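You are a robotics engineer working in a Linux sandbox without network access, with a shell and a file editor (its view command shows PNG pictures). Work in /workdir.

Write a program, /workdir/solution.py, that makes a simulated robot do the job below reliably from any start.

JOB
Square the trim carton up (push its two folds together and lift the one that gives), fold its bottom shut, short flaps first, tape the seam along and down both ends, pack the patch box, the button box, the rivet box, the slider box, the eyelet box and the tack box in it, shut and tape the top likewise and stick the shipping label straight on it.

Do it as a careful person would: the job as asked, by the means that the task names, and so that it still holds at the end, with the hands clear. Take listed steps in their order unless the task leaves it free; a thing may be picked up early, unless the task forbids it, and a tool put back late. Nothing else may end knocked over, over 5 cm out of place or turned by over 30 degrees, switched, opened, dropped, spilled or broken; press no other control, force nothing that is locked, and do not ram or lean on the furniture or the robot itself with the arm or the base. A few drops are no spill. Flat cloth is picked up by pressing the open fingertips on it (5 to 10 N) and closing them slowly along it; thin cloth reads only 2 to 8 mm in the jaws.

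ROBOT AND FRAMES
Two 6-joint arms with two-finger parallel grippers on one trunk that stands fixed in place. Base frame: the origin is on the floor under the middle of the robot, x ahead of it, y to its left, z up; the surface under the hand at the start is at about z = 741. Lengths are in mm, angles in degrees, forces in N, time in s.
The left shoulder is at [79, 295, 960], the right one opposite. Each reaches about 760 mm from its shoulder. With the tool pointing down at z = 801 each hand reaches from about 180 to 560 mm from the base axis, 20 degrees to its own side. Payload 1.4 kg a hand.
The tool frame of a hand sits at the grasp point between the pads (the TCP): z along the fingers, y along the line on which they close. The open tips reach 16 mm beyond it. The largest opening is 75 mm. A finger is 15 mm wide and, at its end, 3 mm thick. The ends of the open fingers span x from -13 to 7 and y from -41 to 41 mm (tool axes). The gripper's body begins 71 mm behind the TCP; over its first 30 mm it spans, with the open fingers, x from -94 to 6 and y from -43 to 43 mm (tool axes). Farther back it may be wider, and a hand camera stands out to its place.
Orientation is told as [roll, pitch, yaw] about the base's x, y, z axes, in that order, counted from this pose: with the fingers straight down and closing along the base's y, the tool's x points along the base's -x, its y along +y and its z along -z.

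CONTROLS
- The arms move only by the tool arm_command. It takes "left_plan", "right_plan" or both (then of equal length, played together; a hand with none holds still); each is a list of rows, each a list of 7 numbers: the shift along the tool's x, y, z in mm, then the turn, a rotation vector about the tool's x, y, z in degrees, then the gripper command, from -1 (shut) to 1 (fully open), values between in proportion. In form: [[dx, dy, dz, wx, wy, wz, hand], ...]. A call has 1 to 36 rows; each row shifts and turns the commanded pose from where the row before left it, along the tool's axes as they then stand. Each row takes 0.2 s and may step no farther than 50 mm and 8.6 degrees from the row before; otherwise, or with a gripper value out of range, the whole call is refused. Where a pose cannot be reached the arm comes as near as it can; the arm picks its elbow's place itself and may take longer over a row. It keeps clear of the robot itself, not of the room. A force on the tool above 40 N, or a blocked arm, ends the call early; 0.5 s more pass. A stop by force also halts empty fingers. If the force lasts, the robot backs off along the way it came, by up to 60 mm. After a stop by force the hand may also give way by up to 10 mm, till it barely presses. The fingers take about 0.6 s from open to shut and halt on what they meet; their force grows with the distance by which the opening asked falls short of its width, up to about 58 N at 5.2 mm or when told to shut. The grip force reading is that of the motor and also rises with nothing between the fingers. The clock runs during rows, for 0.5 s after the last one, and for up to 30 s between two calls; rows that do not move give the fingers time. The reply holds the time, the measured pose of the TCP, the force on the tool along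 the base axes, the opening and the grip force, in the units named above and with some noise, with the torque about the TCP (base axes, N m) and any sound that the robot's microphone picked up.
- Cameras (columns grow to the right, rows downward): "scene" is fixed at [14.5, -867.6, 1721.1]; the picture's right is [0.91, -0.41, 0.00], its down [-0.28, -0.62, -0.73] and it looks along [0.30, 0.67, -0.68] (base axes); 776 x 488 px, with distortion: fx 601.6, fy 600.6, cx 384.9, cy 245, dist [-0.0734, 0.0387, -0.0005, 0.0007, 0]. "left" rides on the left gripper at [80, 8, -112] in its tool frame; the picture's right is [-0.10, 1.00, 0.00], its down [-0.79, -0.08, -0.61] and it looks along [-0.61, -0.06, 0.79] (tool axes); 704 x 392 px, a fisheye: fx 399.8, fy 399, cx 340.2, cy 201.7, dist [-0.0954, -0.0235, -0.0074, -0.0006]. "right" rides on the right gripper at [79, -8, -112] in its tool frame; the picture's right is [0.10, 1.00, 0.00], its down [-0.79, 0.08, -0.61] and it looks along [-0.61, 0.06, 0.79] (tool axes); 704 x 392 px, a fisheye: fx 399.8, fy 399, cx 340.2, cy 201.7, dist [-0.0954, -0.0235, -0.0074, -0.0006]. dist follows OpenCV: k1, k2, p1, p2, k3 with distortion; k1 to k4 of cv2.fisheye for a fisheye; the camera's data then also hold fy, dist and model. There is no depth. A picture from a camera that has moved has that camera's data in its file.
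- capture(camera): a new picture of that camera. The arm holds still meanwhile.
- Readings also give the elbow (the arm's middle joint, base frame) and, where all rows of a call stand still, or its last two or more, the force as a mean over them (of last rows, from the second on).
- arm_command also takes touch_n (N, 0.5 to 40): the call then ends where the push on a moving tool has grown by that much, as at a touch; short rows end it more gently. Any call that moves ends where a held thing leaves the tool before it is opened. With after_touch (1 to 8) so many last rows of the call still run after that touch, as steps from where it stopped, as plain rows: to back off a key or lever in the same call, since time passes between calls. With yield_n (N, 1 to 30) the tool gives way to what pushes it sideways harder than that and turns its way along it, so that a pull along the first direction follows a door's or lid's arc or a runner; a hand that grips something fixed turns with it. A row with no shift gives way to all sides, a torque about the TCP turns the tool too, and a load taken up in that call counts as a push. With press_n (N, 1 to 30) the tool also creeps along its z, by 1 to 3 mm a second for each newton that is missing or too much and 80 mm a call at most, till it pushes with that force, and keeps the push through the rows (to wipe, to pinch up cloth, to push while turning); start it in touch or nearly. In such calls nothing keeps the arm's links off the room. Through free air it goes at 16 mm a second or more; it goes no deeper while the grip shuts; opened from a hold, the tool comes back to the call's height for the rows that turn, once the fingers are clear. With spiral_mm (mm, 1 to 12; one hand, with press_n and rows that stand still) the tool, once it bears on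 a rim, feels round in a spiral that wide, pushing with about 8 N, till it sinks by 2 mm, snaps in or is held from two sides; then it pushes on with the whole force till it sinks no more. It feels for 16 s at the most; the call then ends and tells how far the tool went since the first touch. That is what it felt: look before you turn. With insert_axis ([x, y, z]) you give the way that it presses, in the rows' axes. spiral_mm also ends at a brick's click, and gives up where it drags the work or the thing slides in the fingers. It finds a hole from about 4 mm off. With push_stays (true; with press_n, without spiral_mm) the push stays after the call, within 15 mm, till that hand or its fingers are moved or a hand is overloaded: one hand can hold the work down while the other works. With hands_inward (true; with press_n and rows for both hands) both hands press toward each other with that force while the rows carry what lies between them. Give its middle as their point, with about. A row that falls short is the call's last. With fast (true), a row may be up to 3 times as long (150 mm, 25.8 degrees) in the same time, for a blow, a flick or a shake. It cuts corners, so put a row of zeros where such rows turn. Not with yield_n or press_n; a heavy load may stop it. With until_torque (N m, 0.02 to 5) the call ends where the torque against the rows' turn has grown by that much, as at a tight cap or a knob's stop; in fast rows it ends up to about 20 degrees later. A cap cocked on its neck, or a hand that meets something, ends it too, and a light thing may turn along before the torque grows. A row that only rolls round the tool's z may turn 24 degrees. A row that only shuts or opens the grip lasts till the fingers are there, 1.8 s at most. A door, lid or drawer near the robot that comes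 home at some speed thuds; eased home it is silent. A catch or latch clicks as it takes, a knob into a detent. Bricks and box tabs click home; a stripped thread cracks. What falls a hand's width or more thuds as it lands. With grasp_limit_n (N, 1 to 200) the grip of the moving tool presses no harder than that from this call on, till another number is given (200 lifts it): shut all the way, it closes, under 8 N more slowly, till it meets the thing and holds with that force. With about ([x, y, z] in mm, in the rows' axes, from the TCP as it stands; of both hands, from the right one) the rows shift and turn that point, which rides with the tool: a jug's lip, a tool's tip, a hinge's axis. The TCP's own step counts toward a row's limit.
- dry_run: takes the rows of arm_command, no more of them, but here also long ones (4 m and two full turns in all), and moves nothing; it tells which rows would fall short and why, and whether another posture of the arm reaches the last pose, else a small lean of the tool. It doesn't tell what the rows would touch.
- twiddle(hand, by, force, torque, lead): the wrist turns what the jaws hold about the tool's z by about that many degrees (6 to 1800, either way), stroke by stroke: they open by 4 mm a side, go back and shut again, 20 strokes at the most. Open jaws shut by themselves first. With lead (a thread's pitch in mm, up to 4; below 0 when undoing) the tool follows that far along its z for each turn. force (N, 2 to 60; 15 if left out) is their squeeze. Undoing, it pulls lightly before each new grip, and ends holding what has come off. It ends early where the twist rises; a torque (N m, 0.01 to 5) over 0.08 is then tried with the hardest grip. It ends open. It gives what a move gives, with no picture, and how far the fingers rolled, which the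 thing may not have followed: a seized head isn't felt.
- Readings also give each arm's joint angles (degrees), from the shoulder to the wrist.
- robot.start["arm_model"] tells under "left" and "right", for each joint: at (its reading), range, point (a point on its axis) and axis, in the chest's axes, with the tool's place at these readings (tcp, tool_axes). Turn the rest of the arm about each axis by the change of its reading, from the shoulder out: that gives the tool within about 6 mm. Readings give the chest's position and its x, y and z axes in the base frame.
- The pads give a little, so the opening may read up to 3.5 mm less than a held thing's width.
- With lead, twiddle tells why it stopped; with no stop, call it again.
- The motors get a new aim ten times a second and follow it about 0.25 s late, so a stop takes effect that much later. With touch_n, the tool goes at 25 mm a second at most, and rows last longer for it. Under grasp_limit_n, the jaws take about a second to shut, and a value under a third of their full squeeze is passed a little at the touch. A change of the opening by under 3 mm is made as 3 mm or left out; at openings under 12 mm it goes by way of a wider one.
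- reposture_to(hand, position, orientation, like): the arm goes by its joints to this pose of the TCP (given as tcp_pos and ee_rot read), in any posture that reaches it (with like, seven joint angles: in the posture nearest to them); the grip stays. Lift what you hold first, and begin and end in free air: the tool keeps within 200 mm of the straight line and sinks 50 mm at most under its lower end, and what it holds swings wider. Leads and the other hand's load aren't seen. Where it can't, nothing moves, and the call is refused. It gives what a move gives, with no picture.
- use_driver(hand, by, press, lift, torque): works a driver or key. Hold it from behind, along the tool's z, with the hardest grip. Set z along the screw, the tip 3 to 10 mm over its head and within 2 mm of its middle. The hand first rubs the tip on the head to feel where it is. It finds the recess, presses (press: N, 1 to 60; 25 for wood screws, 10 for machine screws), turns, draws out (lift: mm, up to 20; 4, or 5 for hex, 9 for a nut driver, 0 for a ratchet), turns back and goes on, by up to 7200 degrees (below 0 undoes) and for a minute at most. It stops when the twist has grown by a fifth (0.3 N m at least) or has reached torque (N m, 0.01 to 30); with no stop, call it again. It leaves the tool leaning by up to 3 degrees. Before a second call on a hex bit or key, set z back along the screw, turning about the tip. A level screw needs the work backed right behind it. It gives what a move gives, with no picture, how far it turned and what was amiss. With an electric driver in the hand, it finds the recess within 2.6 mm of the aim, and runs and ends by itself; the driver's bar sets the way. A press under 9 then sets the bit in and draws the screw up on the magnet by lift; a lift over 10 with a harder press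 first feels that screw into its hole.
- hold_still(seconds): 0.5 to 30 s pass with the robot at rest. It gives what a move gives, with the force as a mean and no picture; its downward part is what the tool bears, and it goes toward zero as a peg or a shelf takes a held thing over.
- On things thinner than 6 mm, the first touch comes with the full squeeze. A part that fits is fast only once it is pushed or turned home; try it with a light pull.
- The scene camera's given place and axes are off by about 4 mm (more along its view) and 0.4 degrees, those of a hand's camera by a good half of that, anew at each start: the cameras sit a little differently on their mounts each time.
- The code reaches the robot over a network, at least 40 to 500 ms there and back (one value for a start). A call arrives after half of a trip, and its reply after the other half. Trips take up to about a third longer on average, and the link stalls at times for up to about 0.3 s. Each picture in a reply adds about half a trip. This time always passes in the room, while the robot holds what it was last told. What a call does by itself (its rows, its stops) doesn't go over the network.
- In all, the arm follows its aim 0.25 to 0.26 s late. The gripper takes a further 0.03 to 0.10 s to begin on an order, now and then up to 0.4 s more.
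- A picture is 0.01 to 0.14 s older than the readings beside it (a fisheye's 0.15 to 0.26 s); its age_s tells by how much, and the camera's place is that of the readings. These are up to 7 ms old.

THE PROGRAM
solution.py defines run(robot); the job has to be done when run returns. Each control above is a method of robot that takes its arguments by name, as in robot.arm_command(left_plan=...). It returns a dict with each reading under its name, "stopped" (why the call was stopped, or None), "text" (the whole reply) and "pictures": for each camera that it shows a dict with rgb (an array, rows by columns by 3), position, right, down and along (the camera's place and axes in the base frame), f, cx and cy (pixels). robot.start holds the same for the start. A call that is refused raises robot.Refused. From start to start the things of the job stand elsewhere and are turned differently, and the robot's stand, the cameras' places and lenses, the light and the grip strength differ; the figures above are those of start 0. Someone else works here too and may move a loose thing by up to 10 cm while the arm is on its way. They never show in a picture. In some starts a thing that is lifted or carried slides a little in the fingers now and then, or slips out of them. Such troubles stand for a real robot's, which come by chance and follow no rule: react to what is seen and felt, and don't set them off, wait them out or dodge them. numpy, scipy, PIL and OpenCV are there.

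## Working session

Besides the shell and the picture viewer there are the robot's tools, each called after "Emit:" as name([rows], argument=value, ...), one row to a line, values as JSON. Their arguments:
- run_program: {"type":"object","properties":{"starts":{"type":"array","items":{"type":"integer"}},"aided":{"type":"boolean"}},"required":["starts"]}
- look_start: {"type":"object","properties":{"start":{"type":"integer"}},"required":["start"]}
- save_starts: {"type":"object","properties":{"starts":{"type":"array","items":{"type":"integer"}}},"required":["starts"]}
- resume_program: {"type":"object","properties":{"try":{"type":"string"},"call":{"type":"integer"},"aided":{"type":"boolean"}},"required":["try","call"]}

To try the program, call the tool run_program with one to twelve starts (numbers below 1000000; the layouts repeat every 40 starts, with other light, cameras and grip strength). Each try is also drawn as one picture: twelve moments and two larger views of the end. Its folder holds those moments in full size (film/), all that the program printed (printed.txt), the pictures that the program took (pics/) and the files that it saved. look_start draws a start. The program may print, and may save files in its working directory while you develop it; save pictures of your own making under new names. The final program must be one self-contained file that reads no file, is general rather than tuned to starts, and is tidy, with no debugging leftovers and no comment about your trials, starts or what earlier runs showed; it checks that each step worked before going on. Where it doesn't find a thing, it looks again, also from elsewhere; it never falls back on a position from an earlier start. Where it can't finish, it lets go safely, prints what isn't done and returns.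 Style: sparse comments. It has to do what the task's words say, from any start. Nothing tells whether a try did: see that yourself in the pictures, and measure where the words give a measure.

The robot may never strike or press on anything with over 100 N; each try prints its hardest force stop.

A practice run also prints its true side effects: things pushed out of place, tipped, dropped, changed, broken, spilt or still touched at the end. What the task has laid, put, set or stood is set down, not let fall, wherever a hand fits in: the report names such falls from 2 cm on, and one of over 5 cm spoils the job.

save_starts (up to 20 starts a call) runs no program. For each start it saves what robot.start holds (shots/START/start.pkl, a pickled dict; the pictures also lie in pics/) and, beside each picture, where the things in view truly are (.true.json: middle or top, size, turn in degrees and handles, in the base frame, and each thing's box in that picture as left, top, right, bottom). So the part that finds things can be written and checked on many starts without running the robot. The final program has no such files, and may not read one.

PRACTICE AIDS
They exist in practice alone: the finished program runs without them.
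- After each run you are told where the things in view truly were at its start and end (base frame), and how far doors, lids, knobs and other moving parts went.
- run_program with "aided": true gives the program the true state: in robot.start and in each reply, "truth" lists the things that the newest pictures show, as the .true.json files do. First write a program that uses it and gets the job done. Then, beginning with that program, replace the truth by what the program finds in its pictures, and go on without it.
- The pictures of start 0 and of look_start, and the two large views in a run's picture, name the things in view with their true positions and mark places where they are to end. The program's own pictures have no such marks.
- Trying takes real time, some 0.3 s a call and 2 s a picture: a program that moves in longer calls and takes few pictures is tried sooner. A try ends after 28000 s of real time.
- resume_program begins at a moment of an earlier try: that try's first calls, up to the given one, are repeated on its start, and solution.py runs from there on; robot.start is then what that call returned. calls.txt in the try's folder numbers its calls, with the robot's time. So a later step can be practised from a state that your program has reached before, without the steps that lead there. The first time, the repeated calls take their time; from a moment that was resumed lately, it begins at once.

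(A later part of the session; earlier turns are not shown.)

```bash
cd /workdir && ls && wc -l src/*.py devlib.py mk.py && cat src/a_math.py
```

```text
allmock.sh
base.py
bot0.py
c1.py
c2.py
c3.py
c4.py
c5.py
c6.py
c7.py
c8.py
c9.py
crop.py
dev.py
dev2.py
devlib.py
geo.py
h1.py
h2.py
k10.py
k11.py
k12.py
k13.py
k14.py
k15.py
k16.py
k17.py
k18.py
k19.py
k20.py
k21.py
k22.py
k23.py
k24.py
k25.py
k26.py
k27.py
k28.py
k29.py
k9.py
last.sh
lastpic.sh
lg.sh
mk.py
mont.py
old
pics
r1.py
report.sh
runs
shots
solution.py
src
start0
t1.py
t2.py
tmp
vw.py
  205 src/a_math.py
  309 src/b_arms.py
   93 src/b_shapes.py
   69 src/c_calib.py
  127 src/e_grips.py
  248 src/f_job.py
  106 src/g_tape.py
  162 src/h_boxes.py
    9 src/z_run.py
  183 devlib.py
   90 mk.py
 1601 total
import itertools
import math
from contextlib import contextmanager

import cv2
import numpy as np
from scipy.optimize import least_squares
from scipy.spatial.distance import cdist
from scipy.spatial.transform import Rotation as Rot

R_DOWN = np.diag([-1.0, 1.0, -1.0])
EX, EY, EZ = np.eye(3)
SIDES = ("left", "right")
OTHER = {"left": "right", "right": "left"}
SIGN = {"left": 1, "right": -1}
TABLE = 741.0
OPEN, SHUT = 1.0, -1.0


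class Failed(Exception):
    pass


class Lost(Failed):
    """A thing is not where it was thought to be."""


def cos(deg):
    return math.cos(math.radians(deg))


def sin(deg):
    return math.sin(math.radians(deg))


def norm(v):
    return float(np.linalg.norm(v))


def V(*a):
    return np.array(a, float)


def unit(v):
    v = np.asarray(v, float)
    return v / np.linalg.norm(v)


def turn(axis, deg):
    return Rot.from_rotvec(unit(axis) * math.radians(deg)).as_matrix()


def rz(deg):
    return turn(EZ, deg)


def rpy(r, p, y):
    return Rot.from_euler("xyz", [r, p, y], degrees=True).as_matrix() @ R_DOWN


def to_rpy(R):
    return Rot.from_matrix(R @ R_DOWN.T).as_euler("xyz", degrees=True)


def rotvec(R):
    return np.degrees(Rot.from_matrix(R).as_rotvec())


def from_rotvec(w):
    return Rot.from_rotvec(np.radians(w)).as_matrix()


def axes(z, x):
    """Tool orientation with fingers along z and the camera side toward x."""
    z = unit(z)
    x = unit(np.asarray(x, float) - z * np.dot(x, z))
    return np.column_stack([x, np.cross(z, x), z])


def wrap(a, period=360.0):
    return (a + period / 2) % period - period / 2


class Kin:
    """Forward and inverse kinematics of one arm, base frame."""
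    J = [0, 1, 3, 4, 5, 6]

    def __init__(self, model, chest):
        self.at = np.array(model["at"])[self.J]
        self.lim = np.array(model["range"])[self.J]
        self.pt = np.array(model["point"])[self.J] + chest
        self.ax = np.array([unit(model["axis"][j]) for j in self.J])
        self.tcp = np.array(model["tcp"]) + chest
        self.R0 = Rot.from_matrix(np.array(model["tool_axes"]).T).as_matrix()
        self.K = [np.array([[0, -a[2], a[1]], [a[2], 0, -a[0]], [-a[1], a[0], 0]]) for a in self.ax]
        self.base = np.zeros(3)
        self.sign = np.sign(self.pt[0, 1])

    def chain(self, q):
        R, t = np.eye(3), self.base
        pts, axs = [], []
        for i in range(6):
            pts.append(R @ self.pt[i] + t)
            axs.append(R @ self.ax[i])
            a = math.radians(q[i] - self.at[i])
            Ri = np.eye(3) + math.sin(a) * self.K[i] + (1 - math.cos(a)) * self.K[i] @ self.K[i]
            t = t + R @ (self.pt[i] - Ri @ self.pt[i])
            R = R @ Ri
        return R @ self.tcp + t, R @ self.R0, np.array(pts), np.array(axs)

    def jac(self, q):
        p, R, pts, axs = self.chain(q)
        return p, R, np.vstack([np.cross(axs, p - pts).T, axs.T])

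    def rough(self, p, R):
        """The elbow-up joint angles in closed form, whatever the joints' limits; None if the pose is too far."""
        x, y, z = p + R @ V(-43.7, 0, -166.5) - self.base - V(*self.pt[0, :2], self.pt[1, 2])
        forward, sideways = V(x, y, 0) / math.hypot(x, y), V(-y, x, 0) / math.hypot(x, y)
        pitch = math.atan2(R[:, 2] @ forward, R[2, 2]) % (2 * math.pi)
        x, z = math.hypot(x, y) - 20 - 73.9 * math.sin(pitch), z - 73.9 * math.cos(pitch)
        bend = (x * x + z * z - 264.05 ** 2 - 252.2 ** 2) / (2 * 264.05 * 252.2)
        if abs(bend) > 0.999:
            return None
        bend = math.acos(bend)
        shoulder = math.atan2(x, z) - math.atan2(252.2 * math.sin(bend), 264.05 + 252.2 * math.cos(bend))
        axis = EZ * math.sin(pitch) - forward * math.cos(pitch)
        q = np.degrees([-self.sign * math.atan2(forward[1], forward[0]), shoulder, bend, pitch - shoulder - bend,
                        math.acos(np.clip(-self.sign * R[:, 2] @ sideways, -1, 1)), self.sign * math.atan2(-R[:, 1] @ axis, -R[:, 0] @ axis)])
        return wrap(q + V(0, 0, 13.74, -13.74, 0, 0))

    def ik(self, p, R, q, n=40):
        q = np.array(q, float)
        W = V(1, 1, 1, 200, 200, 200)
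        for _ in range(n):
            pc, Rc, J = self.jac(q)
            e = np.r_[p - pc, Rot.from_matrix(R @ Rc.T).as_rotvec()] * W
            if np.abs(e).max() < 0.05:
                break
            J = J * W[:, None]
            dq = np.degrees(np.linalg.solve(J.T @ J + 50 * np.eye(6), J.T @ e))
            q = np.clip(q + dq * min(1, 25 / np.abs(dq).max()), self.lim[:, 0], self.lim[:, 1])
        return q, float(np.linalg.norm(e))

    def sag(self, q):
        """How far the links and gears give under their own weight, in degrees a joint."""
        p, R, pts, axs = self.chain(q)
        masses = ((1.3, (pts[1] + pts[2]) / 2), (1.0, (pts[2] + pts[3]) / 2), (0.45, (pts[3] + pts[4]) / 2), (0.35, pts[5]),
                  (0.7, p + R @ V(-35, 0, -90)))
        torque = np.zeros(6)
        for j, (mass, at) in enumerate(masses, 2):
            arm = at - pts[:j]
            torque[:j] += (axs[:j, 1] * arm[:, 0] - axs[:j, 0] * arm[:, 1]) * mass * 0.00981
        return V(0, 0.07, 0, 0.34, 0.55, 0) * torque + V(0, -0.08, 0.13, 0.13, 0.1, 0) * np.tanh(torque / 0.05)

    def margin(self, q):
        return float(np.minimum(q - self.lim[:, 0], self.lim[:, 1] - q).min())


class Cam:
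    """One picture with its camera model; R's columns are right, down, along."""

    def __init__(self, pic):
        self.rgb = np.asarray(pic["rgb"])
        self.p = np.array(pic["position"], float)
        self.R = Rot.from_matrix(np.column_stack([pic["right"], pic["down"], pic["along"]])).as_matrix()
        self.f = V(pic["f"], pic.get("fy", pic["f"]))
        self.c = V(pic["cx"], pic["cy"])
        self.k = np.array(pic["dist"], float)
        self.fish = pic["model"] == "fisheye"
        self.h, self.w = self.rgb.shape[:2]

    def local(self, X):
        k = self.k
        if self.fish:
            r = np.hypot(X[..., 0], X[..., 1]) + 1e-9
            t = np.arctan2(r, X[..., 2])
            t2 = np.minimum(t, 1.25) ** 2
            d = t * (1 + t2 * (k[0] + t2 * (k[1] + t2 * (k[2] + t2 * k[3]))))
            return X[..., :2] * (d / r)[..., None] * self.f + self.c
        z = np.maximum(X[..., 2], 1.0)
        x, y = X[..., 0] / z, X[..., 1] / z
        r2 = np.minimum(x * x + y * y, 1.5)
        s = 1 + r2 * (k[0] + r2 * (k[1] + r2 * k[4]))
        u = x * s + 2 * k[2] * x * y + k[3] * (r2 + 2 * x * x)
        v = y * s + k[2] * (r2 + 2 * y * y) + 2 * k[3] * x * y
        return np.stack([u, v], -1) * self.f + self.c

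    def project(self, P):
        return self.local((np.asarray(P, float) - self.p) @ self.R)

    def rays(self, uv):
        uv = np.asarray(uv, float)
        K = np.array([[self.f[0], 0, self.c[0]], [0, self.f[1], self.c[1]], [0, 0, 1]])
        fn = cv2.fisheye.undistortPoints if self.fish else cv2.undistortPoints
        xy = fn(uv.reshape(-1, 1, 2), K, self.k).reshape(uv.shape)
        d = np.concatenate([xy, np.ones(xy.shape[:-1] + (1,))], -1) @ self.R.T
        return d / np.linalg.norm(d, axis=-1, keepdims=True)

    def hit(self, uv, z):
        d = self.rays(uv)
        return self.p + d * ((z - self.p[2]) / d[..., 2])[..., None]

    def sample(self, P, img=None):
        uv = self.project(P).astype(np.float32)
        return cv2.remap(self.rgb if img is None else img, uv[..., 0], uv[..., 1], cv2.INTER_LINEAR)
```

```bash
cd /workdir && cat src/b_arms.py src/b_shapes.py
```

```text
# ---------------------------------------------------------------- arms

STIFFNESS = V(80, 80, 80, 10, 10, 10) * 1000
FRICTION = V(0.6, 1.0, 1.0, 0.25, 0.15, 0.15) * 1000
SLACK = V(0.25, 0.62, 0.2, 0.2, 0.25, 0.25)
PLAY = V(-0.45, -0.05, -0.03, -0.06, -0.03, -0.14)
PARK = V(-60, 10, 85, 60, 90, 0)
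TIP = V(-3, 0, 16)


def block(centre, half, R=np.eye(3)):
    return np.asarray(centre, float), R, np.asarray(half, float)


def back(pose, by, *grip):
    return (pose[0] - pose[1][:, 2] * by, pose[1], *grip)


def raised(pose, by):
    return (pose[0] + EZ * by, *pose[1:])


def opening(width):
    return min(OPEN, width / 37.5 - 1)


def hand_spheres(width):
    """Rows of x, y, z and radius that cover the hand, in its tool frame."""
    S = []
    for z in (13, -3, -20, -38, -57):
        thick = 1.5 + (16 - z) * 0.155
        for x in np.linspace(6 - thick * 1.3, -10 - (16 - z) * 0.93, 2 + (16 - z) // 22):
            S += [(x, s * (width / 2 + thick), z, thick) for s in (1, -1)]
    S += [(x, y, -86, 16) for x in np.linspace(-80, -8, 4) for y in (-29, 0, 29)]
    S += [(-44, 0, z, 42) for z in (-130, -165)]
    S += [(25, 0, -110, 12), (50, 0, -115, 12), (87, 0, -121, 34)]
    return np.array(S, float)


class Arms:
    """Moves the arms in true coordinates; a pose is (position, rotation[, grip])."""

    def __init__(self, robot):
        self.robot = robot
        self.last = robot.start
        chest = np.array(robot.start["chest position"])
        self.nominal, self.kin = ({s: Kin(robot.start["arm_model"][s], chest) for s in SIDES} for _ in range(2))
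        self.sent = {s: self.reading(s) for s in SIDES}
        self.grip = {s: opening(self.width(s)) for s in SIDES}
        self.slack = {s: np.zeros(6) for s in SIDES}
        self.load = {s: np.zeros((0, 4)) for s in SIDES}
        self.weight = {s: (0.0, np.zeros(3)) for s in SIDES}
        self.room = {"table": [block((700, 0, TABLE - 100), (560, 1500, 100))],
                     "fixed": [block((42, 0, 765), (123, 430, 100)), block((960, 0, 1000), (100, 900, 300)), block((-48, 0, 1200), (45, 45, 400))]}
        self.correct({s: np.zeros(15) for s in SIDES})

    @contextmanager
    def supposing(self, grip, *without):
        """For planning: the fingers stand at grip, and some things don't count as obstacles."""
        room, grips = self.room, self.grip
        self.room, self.grip = {name: group for name, group in room.items() if name not in without}, dict.fromkeys(SIDES, grip)
        try:
            yield
        finally:
            self.room, self.grip = room, grips

    def correct(self, errors):
        self.error = errors
        for s, e in errors.items():
            self.kin[s].base, self.kin[s].lim = e[6:9], self.nominal[s].lim + e[:6, None] + V(2, -2)
        self.cmd = {s: self.kin[s].chain(self.aim(s))[:2] for s in SIDES}

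    def reading(self, s):
        return np.array(self.last[s + "_tcp_pos"], float), rpy(*self.last[s + "_ee_rot"])

    def width(self, s):
        return self.last[s + "_grip_width"]

    def motors(self, s, pose):
        return self.nominal[s].ik(*pose, np.array(self.last[s + "_joint angles"])[Kin.J])[0]

    def droop(self, s, q):
        """How far the motors give under what the hand carries."""
        weight, point = self.weight[s]
        return np.degrees(-weight * self.lever(s, q, point)[2] / STIFFNESS) if weight else 0.0

    def true(self, s, motors):
        q = motors + self.error[s][:6]
        return q + self.kin[s].sag(q)

    def aim(self, s):
        q = self.true(s, self.motors(s, self.sent[s]))
        return q + self.droop(s, q)

    def q(self, s):
        motors = self.motors(s, self.reading(s))
        return self.true(s, motors) + PLAY * (self.motors(s, self.sent[s]) - motors)

    def pose(self, s):
        return self.kin[s].chain(self.q(s))[:2]

    def point(self, s, point):
        p, R = self.pose(s)
        return p + R @ point

    def solve(self, s, p, R):
        """Joint angles for a pose, or None."""
        q = self.kin[s].rough(p, R)
        if q is None or self.kin[s].margin(q) < -0.5:
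            return None
        q, miss = self.kin[s].ik(p, R, q)
        return q if miss < 0.5 else None

    def ease(self, s, poses, floor=-99):
        """The least room, in the joints and around the arm, along a row of poses; gives up at floor."""
        qs = [self.kin[s].rough(*pose[:2]) for pose in poses]
        least = min(-99 if q is None else min(self.kin[s].margin(q), q[2] - 22) for q in qs)
        for q in qs:
            if least > floor:
                least = min(least, 2 * self.clearance({OTHER[s]: PARK, s: q}, [s]))
        return least

    def easiest(self, s, options, enough=99):
        """Of (choice, poses) pairs, the room and the choice of the first with enough room, else of the one with most."""
        best = -99, None
        for choice, poses in options:
            room = self.ease(s, poses, best[0]) if best[0] < enough else -99
            if room > best[0]:
                best = room, choice
        return best

    def lever(self, s, q, point):
        _, R, J = self.kin[s].jac(q)
        return J[:3] + np.cross(J[3:].T, R @ point).T

    def force(self, s, point):
        """The force that the hand exerts at a point of the tool, from how far the joints lag."""
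        q = self.true(s, self.motors(s, self.reading(s)))
        torque = STIFFNESS * np.radians(self.aim(s) - q)
        return np.linalg.lstsq(self.lever(s, q, point).T / FRICTION[:, None], torque / FRICTION, rcond=None)[0]

    def bend(self, s, pose, force, point):
        """The command that brings the soft arm to a pose while it exerts a force there."""
        q = self.solve(s, pose[0], pose[1])
        if q is None:
            raise Failed("a pose is out of reach")
        kin = self.kin[s]
        q = np.clip(q + np.degrees(self.lever(s, q, point).T @ force / STIFFNESS), kin.lim[:, 0] + 1, kin.lim[:, 1] - 1)
        return (*kin.chain(q)[:2], *pose[2:])

    def play(self, paths, **options):
        """Sends one row for each pose; returns why it was stopped, if it was."""
        orders = {s: [] for s in paths}
        for s, path in paths.items():
            q = self.aim(s)
            for p, R, _ in path:
                before, (q, miss) = q, self.kin[s].ik(p, R, q)
                if miss > 1.5:
                    raise Failed("a pose is out of reach")
                self.slack[s] = np.clip(self.slack[s] + q - before, -SLACK, SLACK)
                orders[s].append(self.nominal[s].chain(q - self.error[s][:6] - self.kin[s].sag(q) - self.droop(s, q))[:2])
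        for first in range(0, max(map(len, paths.values())), 36):
            plans = {s + "_plan": [] for s in paths}
            for s, path in paths.items():
                for (p, R), (*pose, grip) in zip(orders[s][first:first + 36], path[first:first + 36]):
                    p0, R0 = self.sent[s]
                    row = np.r_[R0.T @ (p - p0), rotvec(R0.T @ R)]
                    row *= min(1, 49.5 / (norm(row[:3]) + 1e-9), 8.5 / (norm(row[3:]) + 1e-9)) * (norm(row) > 0.2)
                    plans[s + "_plan"].append([*row.tolist(), float(np.clip(grip, SHUT, OPEN))])
                    self.sent[s] = p0 + R0 @ row[:3], R0 @ from_rotvec(row[3:])
                    self.cmd[s], self.grip[s] = tuple(pose), grip
            self.last = self.robot.arm_command(**plans, **options)
            if self.last["stopped"]:
                self.sent.update({s: self.reading(s) for s in paths})
                self.correct(self.error)
                if "left the tool" in self.last["stopped"]:
                    raise Lost("a held thing slipped out of the fingers")
                return self.last["stopped"]
        return None

    def go(self, step=30, rows=1, **options):
        """Straight lines through the poses given under left and right, in step with each other."""
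        ways = {s: options.pop(s) for s in SIDES if s in options}
        ways = {s: w if isinstance(w, list) else [w] for s, w in ways.items()}
        at = {s: (*self.cmd[s], self.grip[s]) for s in ways}
        paths = {s: [] for s in ways}
        for k in range(max(map(len, ways.values()))):
            to = {s: (*w[min(k, len(w) - 1)], at[s][2])[:3] for s, w in ways.items()}
            spin = {s: rotvec(at[s][1].T @ to[s][1]) for s in ways}
            n = max([rows] + [math.ceil(max(norm(to[s][0] - at[s][0]) / step, norm(spin[s]) / min(8, step / 2))) for s in ways])
            for s in ways:
                paths[s] += [(at[s][0] + (to[s][0] - at[s][0]) * i / n, at[s][1] @ from_rotvec(spin[s] * i / n), to[s][2])
                             for i in range(1, n + 1)]
            at = to
        return self.play(paths, **options)

    def reach(self, s, pose, tries=1, step=15, tolerance=1.5):
        """Goes straight to a pose, making up for each joint's lag and friction; returns by how much it was missed."""
        goal = self.solve(s, pose[0], pose[1])
        if goal is None:
            raise Failed("a pose is out of reach")
        for _ in range(tries):
            way = goal - self.q(s)
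            lead = (SLACK * np.clip(way / 0.3, -1, 1) - self.slack[s]) * (way * self.slack[s] < 0.5 * SLACK * np.abs(way)) * (np.abs(way) > 0.12)
            order = goal + np.clip(self.aim(s) - self.q(s) + 0.8 * lead, -3, 3)
            self.go(step=step, rows=2, **{s: (*self.kin[s].chain(order)[:2], *pose[2:])})
            miss = self.pose(s)[0] - pose[0]
            if norm(miss) < tolerance:
                break
        return miss

    def jaws(self, s, grip, **options):
        self.go(rows=3, **{s: (*self.cmd[s], grip)}, **options)
        return self.width(s)

    def spheres(self, s, q):
        p, R, joints, axs = self.kin[s].chain(q)
        hand = np.vstack([hand_spheres(37.5 * (self.grip[s] + 1)), self.load[s]])
        links = np.vstack([joints[4] + axs[4] * 22, (joints[3] + joints[4]) / 2, np.linspace(joints[3], joints[2], 7),
                           np.linspace(joints[2], joints[1], 5)[1:], [joints[0] + EZ * z for z in (-10, -70)]])
        return np.vstack([hand[:, :3] @ R.T + p, links]), np.r_[hand[:, 3], np.full(len(links), 38)]

    def clearance(self, qs, moving):
        boxes = [b for group in self.room.values() for b in group]
        centre, turned, half = (np.array(a) for a in zip(*boxes))
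        body = {s: self.spheres(s, q) for s, q in qs.items()}
        (P, r), (Q, t) = body["left"], body["right"]
        least = (cdist(P, Q) - r[:, None] - t).min() - 10
        for s in moving:
            P, r = body[s]
            outside = np.abs(np.einsum("bpi,bij->bpj", P[:-2] - centre[:, None], turned)) - half[:, None]
            least = min(least, (np.linalg.norm(np.maximum(outside, 0), axis=2) - r[:-2]).min(),
                        (cdist(P[:-13], P[-6:]) - r[:-13, None] - r[-6:]).min())
        return least

    def route(self, goals, margin, tries):
        """A smooth curve in joint space that keeps clear of the room and the other arm."""
        now = {s: self.aim(s) for s in SIDES}
        ends = [self.clearance(now, goals), self.clearance({**now, **goals}, goals)]
        if ends[1] < 0:
            return None
        rng = np.random.default_rng(0)
        for attempt in range(tries):
            spread = V(22, 14, 22, 35, 35, 30) * min(1.5, attempt / 30)
            knots = {s: np.array([now[s], *np.clip([now[s] + (q - now[s]) * f + rng.normal(size=6) * spread for f in (1 / 3, 2 / 3)],
                                                  self.kin[s].lim[:, 0] + 4, self.kin[s].lim[:, 1] - 4), q]) for s, q in goals.items()}

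            def curve(t, knots=knots):
                return {s: V((1 - t) ** 3, 3 * t * (1 - t) ** 2, 3 * t * t * (1 - t), t ** 3) @ k for s, k in knots.items()}

            if all(self.clearance({**now, **curve(t)}, goals) >= min(margin, ends[0] - 3 + 100 * t, ends[1] - 3 + 100 * (1 - t))
                   for t in (np.arange(1, 37) * 17 % 37) / 37):
                return curve
        return None

    def travel(self, speed=1.0, margin=28, grip=None, still=0, **targets):
        """Moves through free air to poses or joint angles; a new grip is taken on the way."""
        goals = {s: t if isinstance(t, np.ndarray) else self.solve(s, t[0], t[1]) for s, t in targets.items()}
        if any(q is None for q in goals.values()):
            raise Failed("a pose is out of reach")
        grips = {s: self.grip[s] if grip is None else grip[s] if isinstance(grip, dict) else grip for s in goals}
        self.grip.update({s: max(self.grip[s], g) for s, g in grips.items()})
        curve = self.route(goals, margin, 150 if len(goals) > 1 else 500)
        if curve is None and len(goals) > 1:
            for s, q in goals.items():
                self.travel(speed, margin, grips[s], still, **{s: q})
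            return
        curve = curve or self.route(goals, margin / 2, 500)
        if curve is None:
            raise Failed("no free way for the arm")
        fine = np.linspace(0, 1, 41)
        poses = [[self.kin[s].chain(q)[:2] for s, q in curve(t).items()] for t in fine]
        length = np.cumsum([0] + [1e-6 + max(max(norm(b[0] - a[0]) / 44, norm(rotvec(a[1].T @ b[1])) / 7.5) for a, b in zip(*pair))
                                  for pair in zip(poses, poses[1:])])
        pace = np.ones(math.ceil(length[-1] / speed) + 1)
        pace[[0, -1]] = 0.5
        times = np.r_[np.interp(np.cumsum(pace) / pace.sum() * length[-1], length, fine), np.ones(still)]
        if self.play({s: [(*self.kin[s].chain(curve(t)[s])[:2], grips[s]) for t in times] for s in goals}):
            raise Failed("an arm was stopped on its way")
        # The summed-up rows drift from the robot's own aim; free air shows by how much.
        for s in goals:
            if not self.weight[s][0]:
                summed = self.motors(s, self.sent[s])
                self.sent[s] = self.nominal[s].chain(summed + 0.2 * (self.motors(s, self.reading(s)) + self.slack[s] - summed))[:2]
        self.correct(self.error)

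    def picture(self, camera):
        reply = self.robot.capture(camera=camera)
        self.last = {**self.last, **reply}
        cam = Cam(reply["pictures"][camera])
        if camera in SIDES:
            p, R = self.reading(camera)
            cam.side, cam.joints = camera, self.q(camera) - self.error[camera][:6]
            cam.mount = R.T @ (cam.p - p), R.T @ cam.R
            cam.p, cam.R = camera_pose(self.nominal[camera], cam, self.error[camera])
        cam.robot = np.vstack([np.column_stack(self.spheres(s, self.q(s))) for s in SIDES if s != camera])
        return cam

    def gaze(self, s, eye, at, spin=0):
        """Joint angles that put a hand camera at eye, with the point at above the fingertips in its picture."""
        R = turn(at - eye, spin) @ axes(at - eye, EZ * (at - eye)[2]) @ turn(EY, 22)
        return self.solve(s, eye - R @ V(80, 8 * SIGN[s], -112), R)


def camera_pose(kin, cam, error):
    p, R = kin.chain(cam.joints + error[:6])[:2]
    return p + error[6:9] + R @ (cam.mount[0] + error[9:12]), R @ from_rotvec(error[12:]) @ cam.mount[1]


# ---------------------------------------------------------------- the things' shapes

LONG, SHORT, FLAP, BOARD = 121.5, 86.5, 84.0, 1.75
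HINGE = (50.5, 47.0, 50.5, 47.0)
BOXES = {"patch box": V(68, 50, 36), "button box": V(65, 45, 34), "rivet box": V(60, 42, 30),
         "slider box": V(60, 42, 30), "eyelet box": V(55, 40, 28), "tack box": V(55, 40, 28)}
LABEL, FEEDER_TOP = V(76, 44), 815.0
GUN_HEIGHT, ROLLER = 769.0, V(173, -36, 0)


def upright(yaw):
    """A carton's axes with the worked end on top; at yaw 0 the seam runs along y."""
    return rz(yaw) @ np.column_stack([EY, -EX, EZ])


def lying(yaw):
    """A carton's axes with the worked end toward the robot."""
    return rz(yaw) @ np.column_stack([EY, -EZ, -EX])


def heading(v):
    return math.degrees(math.atan2(v[1], v[0]))


class Carton:
    """R's columns run along the seam, across it and toward the end being worked on.

    Walls 0 to 3 face -R[:, 1], R[:, 0], R[:, 1] and -R[:, 0]; flaps 0 to 3 are theirs at that end, 4 to 7 at the other.
    """

    def __init__(self, centre, R, shear=90.0, flaps=(0,) * 8):
        self.centre, self.R, self.shear, self.flaps = np.array(centre, float), R, shear, np.array(flaps, float)
        self.seam, self.across, self.end = R.T
        self.yaw = heading(rz(-90) @ self.seam)

    def panels(self):
        """Centre, axes and half sizes of the four walls and eight flaps."""
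        slant = self.seam * cos(self.shear) + self.across * sin(self.shear)
        walls, flaps = [], [None] * 8
        for i, (out, run, half) in enumerate(((-SHORT * slant, self.seam, LONG), (LONG * self.seam, slant, SHORT),
                                              (SHORT * slant, -self.seam, LONG), (-LONG * self.seam, -slant, SHORT))):
            inward = np.cross(self.end, run)
            walls.append(block(self.centre + out, (half, HINGE[i], BOARD), np.column_stack([run, self.end, inward])))
            for k, way in ((i, self.end), (i + 4, -self.end)):
                up = way * cos(self.flaps[k]) + inward * sin(self.flaps[k])
                flaps[k] = block(self.centre + out + way * HINGE[i] + up * FLAP / 2, (half - 3, FLAP / 2, BOARD),
                                 np.column_stack([run, up, np.cross(run, up)]))
        return walls + flaps

    def rested(self, place, R, lift=0.0):
        """The same carton, set on the table elsewhere."""
        moved = Carton(V(*place[:2], 0), R, self.shear, self.flaps)
        moved.centre[2] = TABLE + 1 + lift - min(c[2] - np.abs(T[2]) @ half for c, T, half in moved.panels())
        return moved

    def other_end(self):
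        return Carton(self.centre, self.R @ np.diag([1, -1, -1]), 180 - self.shear, self.flaps[[6, 5, 4, 7, 2, 1, 0, 3]])

    def hinge(self, i):
        """The middle of a flap's crease on the standing carton, and the way out of its wall."""
        centre, R, _ = self.panels()[i]
        return centre + EZ * HINGE[i], -R[:, 2]

    def top(self):
        return self.centre + EZ * (HINGE[0] + BOARD)


def box_at(name, x, y, yaw):
    return block((x, y, TABLE + BOXES[name][2] / 2), BOXES[name] / 2, rz(yaw))


def gun_blocks(origin, R):
    """The gun's origin lies 65 mm ahead of the middle of its handle; R's columns run ahead, toward the roll and up."""
    return [block(origin + R @ V(*at), half, R) for at, half in
            (((-62, 0, 0), (63, 12, 16)), ((61, 28, 0), (56, 56, 29)), ((140, -15, 0), (43, 32, 29)))]


def feeder_block(label):
    """The label's R has its first column along its short side, pointing off the feeder."""
    centre, R = label
    return block(V(*centre[:2], TABLE + 37) - R[:, 0] * 46, (70, 57, 38), R)


def footprint(blocks):
    """The corners of level blocks, halfway up."""
    return np.array([centre + R @ (half * V(i, j, 0)) for centre, R, half in blocks for i in (1, -1) for j in (1, -1)])


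def distance(points, blocks):
    return min((np.linalg.norm(np.maximum(np.abs((np.asarray(points) - centre) @ R) - half, 0), axis=1).min()
                for centre, R, half in blocks), default=999)
```

```bash
cd /workdir && cat src/e_grips.py
```

```text
# ---------------------------------------------------------------- how the hands meet the things

PAD = V(-3, 0, 8)
NO_LOAD = np.zeros((0, 4))


def box_grip(box, axis, flip, lean=0, twist=0, off=0):
    """The jaws close along the box's length (axis 0) or width (axis 1)."""
    centre, R, half = box
    side = np.cross(R[:, 2], turn(R[:, 2], twist) @ R[:, axis] * flip)
    H = axes(-R[:, 2] * cos(lean) - side * sin(lean), side)
    return centre + R[:, 2] * (half[2] - 9) + side * off - H @ PAD, H


def approach(pose, by=85, lift=50):
    return [pose, back(pose, by), raised(pose, lift)]


def holding(held, centre, R):
    """The hand's pose that brings a thing, given in the hand's frame, to a place."""
    H = R @ held[1].T
    return centre - H @ held[0], H


def in_hand(hand, centre, R):
    return hand[1].T @ (centre - hand[0]), hand[1].T @ R


def gun_grip(gun, flip):
    """Flip 1 has the camera over the handle's end; flip -1, the grip for taping, has it over the roll."""
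    origin, G = gun
    tilt = 25 if flip > 0 else 20
    fingers, closing = V(sin(tilt), 0, -cos(tilt)), EY * flip
    return origin + G @ V(-35, 0, -6), G @ np.column_stack([np.cross(closing, fingers), closing, fingers])


def gun_spheres(held):
    S = np.array([(x, 0, 0, 15) for x in range(-125, 0, 24)] + [(169, -24, z, 12) for z in (-17, 0, 17)]
                 + [(61 + 30 * cos(t), 32 + 30 * sin(t), z, 22) for t in range(0, 360, 60) for z in (-9, 9)]
                 + [(125, -10, z, 14) for z in (-16, 16)], float)
    return np.column_stack([S[:, :3] @ held[1].T + held[0], S[:, 3]])


def nip(carton):
    """A grip on the long flap that stands up on the robot's left."""
    return carton.hinge(2)[0] + carton.seam * 40 + EZ * 62, axes(-EZ * cos(40) - carton.seam * sin(40), carton.seam)


def fingertip_on_flap(carton, i, angle, radius, lean, gap, tilt, off=0):
    """The pose, and the point of the inner fingertip, that lie on flap i folded in by angle."""
    crease, out = carton.hinge(i)
    near = np.cross(EZ, out) * -np.sign(np.cross(EZ, out)[0])
    fingers, inward = -out * sin(lean) - EZ * cos(lean), -out * cos(lean) + EZ * sin(lean)
    R = axes(fingers * cos(tilt) - near * sin(tilt), near * cos(tilt) + fingers * sin(tilt))
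    tip = V(7, (gap / 2 + 1) * np.sign(R[:, 1] @ inward), 16)
    at = crease + (EZ * cos(angle) - out * sin(angle)) * radius + (out * cos(angle) + EZ * sin(angle)) * (BOARD + off)
    return (at - R @ tip, R, opening(gap)), tip


def fingertips_astride(carton, along, gap, up=0, aside=0):
    """The pose, and the point between the fingertips, with one finger on either side of the seam."""
    R = axes(-EZ * cos(35) - carton.seam * sin(35), carton.seam)
    tip = V(7, 0, 16)
    return (carton.top() + carton.seam * along + EZ * up - carton.across * aside - R @ tip, R, opening(gap)), tip


class Squaring:
    """Fingertip poses about the lying carton, measured from the crease that stays on the table."""
    PUSHER, PRESSER = V(-3, -37.5, 16), V(-3, 38.5, 16)

    def __init__(self, carton):
        self.right, self.far = -carton.seam, -carton.end
        self.pivot = V(*carton.centre[:2], TABLE + 1) + self.right * (LONG - SHORT * cos(carton.shear))

    def finger(self, u, h, roll, pitch=0, point=TIP, grip=SHUT):
        R = turn(self.far, roll) @ axes(-EZ, -self.far) @ turn(EY, pitch)
        return (self.pivot + self.right * u + EZ * h - R @ point, R, grip), point

    def left_fold(self, off, h=1, roll=-50):
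        return self.finger(-2 * LONG - 3 - off, h, roll)

    def right_fold(self, off, h=1):
        return self.finger(2 * SHORT + off, h, 22, 0, self.PUSHER, OPEN)

    def astride(self, angle, point=PUSHER, off=0, up=0):
        """The open right hand over the risen fold: one finger behind its wall, the other on top."""
        u = 171 * cos(angle) + 3 * sin(angle) - 26 * min(0.4, cos(angle) / sin(angle))
        return self.right_fold(u + off - 2 * SHORT, 170 * sin(angle) - 21 + up)[0], point

    def on_top(self, s, near, pitch, h=8):
        (p, *rest), point = self.finger(-190 if s == "left" else 90, h, -20 * SIGN[s], pitch)
        return (p - self.far * near, *rest), point

    def key_poses(self, s):
        if s == "left":
            return [pose for pose, _ in (self.left_fold(18), self.left_fold(18, 45), self.left_fold(110, 70, -52))]
        return [pose for pose, _ in (self.right_fold(20), self.right_fold(20, 45), *map(self.astride, (30, 60, 90, 135)))]


class Clamp:
    """The carton held between the shut fingertips of both hands, by its end walls (axis 0) or long walls (axis 1)."""
    LEAN = 38

    def __init__(self, carton, axis, place, R):
        self.start, self.axis = carton, axis
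        spin = rotvec(R @ carton.R.T)
        self.way = [carton.rested(carton.centre[:2] * (1 - f) + V(*place) * f, from_rotvec(spin * f) @ carton.R, 17)
                    for f in np.linspace(0, 1, 10)] + [carton.rested(place, R, -8)]
        centres, _, halves = zip(*carton.panels())
        self.hub = carton.R.T @ (np.average(centres, 0, [h[0] * h[1] for h in halves]) - carton.centre) + 12 * R[2]

    def hand(self, s, carton, camera, pitch, off=0):
        """The pose, the way out of the wall and the touching point."""
        out = self.start.R[:, self.axis] * np.sign(self.start.R[1, self.axis]) * SIGN[s]
        along = unit(np.cross(out * SIGN[s], EZ)) * sin(pitch) - EZ * cos(pitch)
        out, along = (carton.R @ self.start.R.T @ v for v in (out, along))
        H = axes(along * cos(self.LEAN) - out * sin(self.LEAN), np.cross(along, out) * SIGN[s] * camera)
        tip = TIP + EY * 3 * np.sign(-H[:, 1] @ out)
        at = carton.centre + carton.R @ self.hub + out * ((LONG, SHORT)[self.axis] + BOARD + off)
        return (at - H @ tip, H, SHUT), out, tip

    def options(self, s):
        stages = [(self.start, 35), (self.start, 0), *((c, 0) for c in self.way[1::2] + self.way[-1:]), (self.way[-1], 35)]
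        for how in ((camera, pitch) for camera in (-1, 1) for pitch in range(80, -51, -5)):
            yield how, [self.hand(s, carton, *how, off)[0] for carton, off in stages]
```

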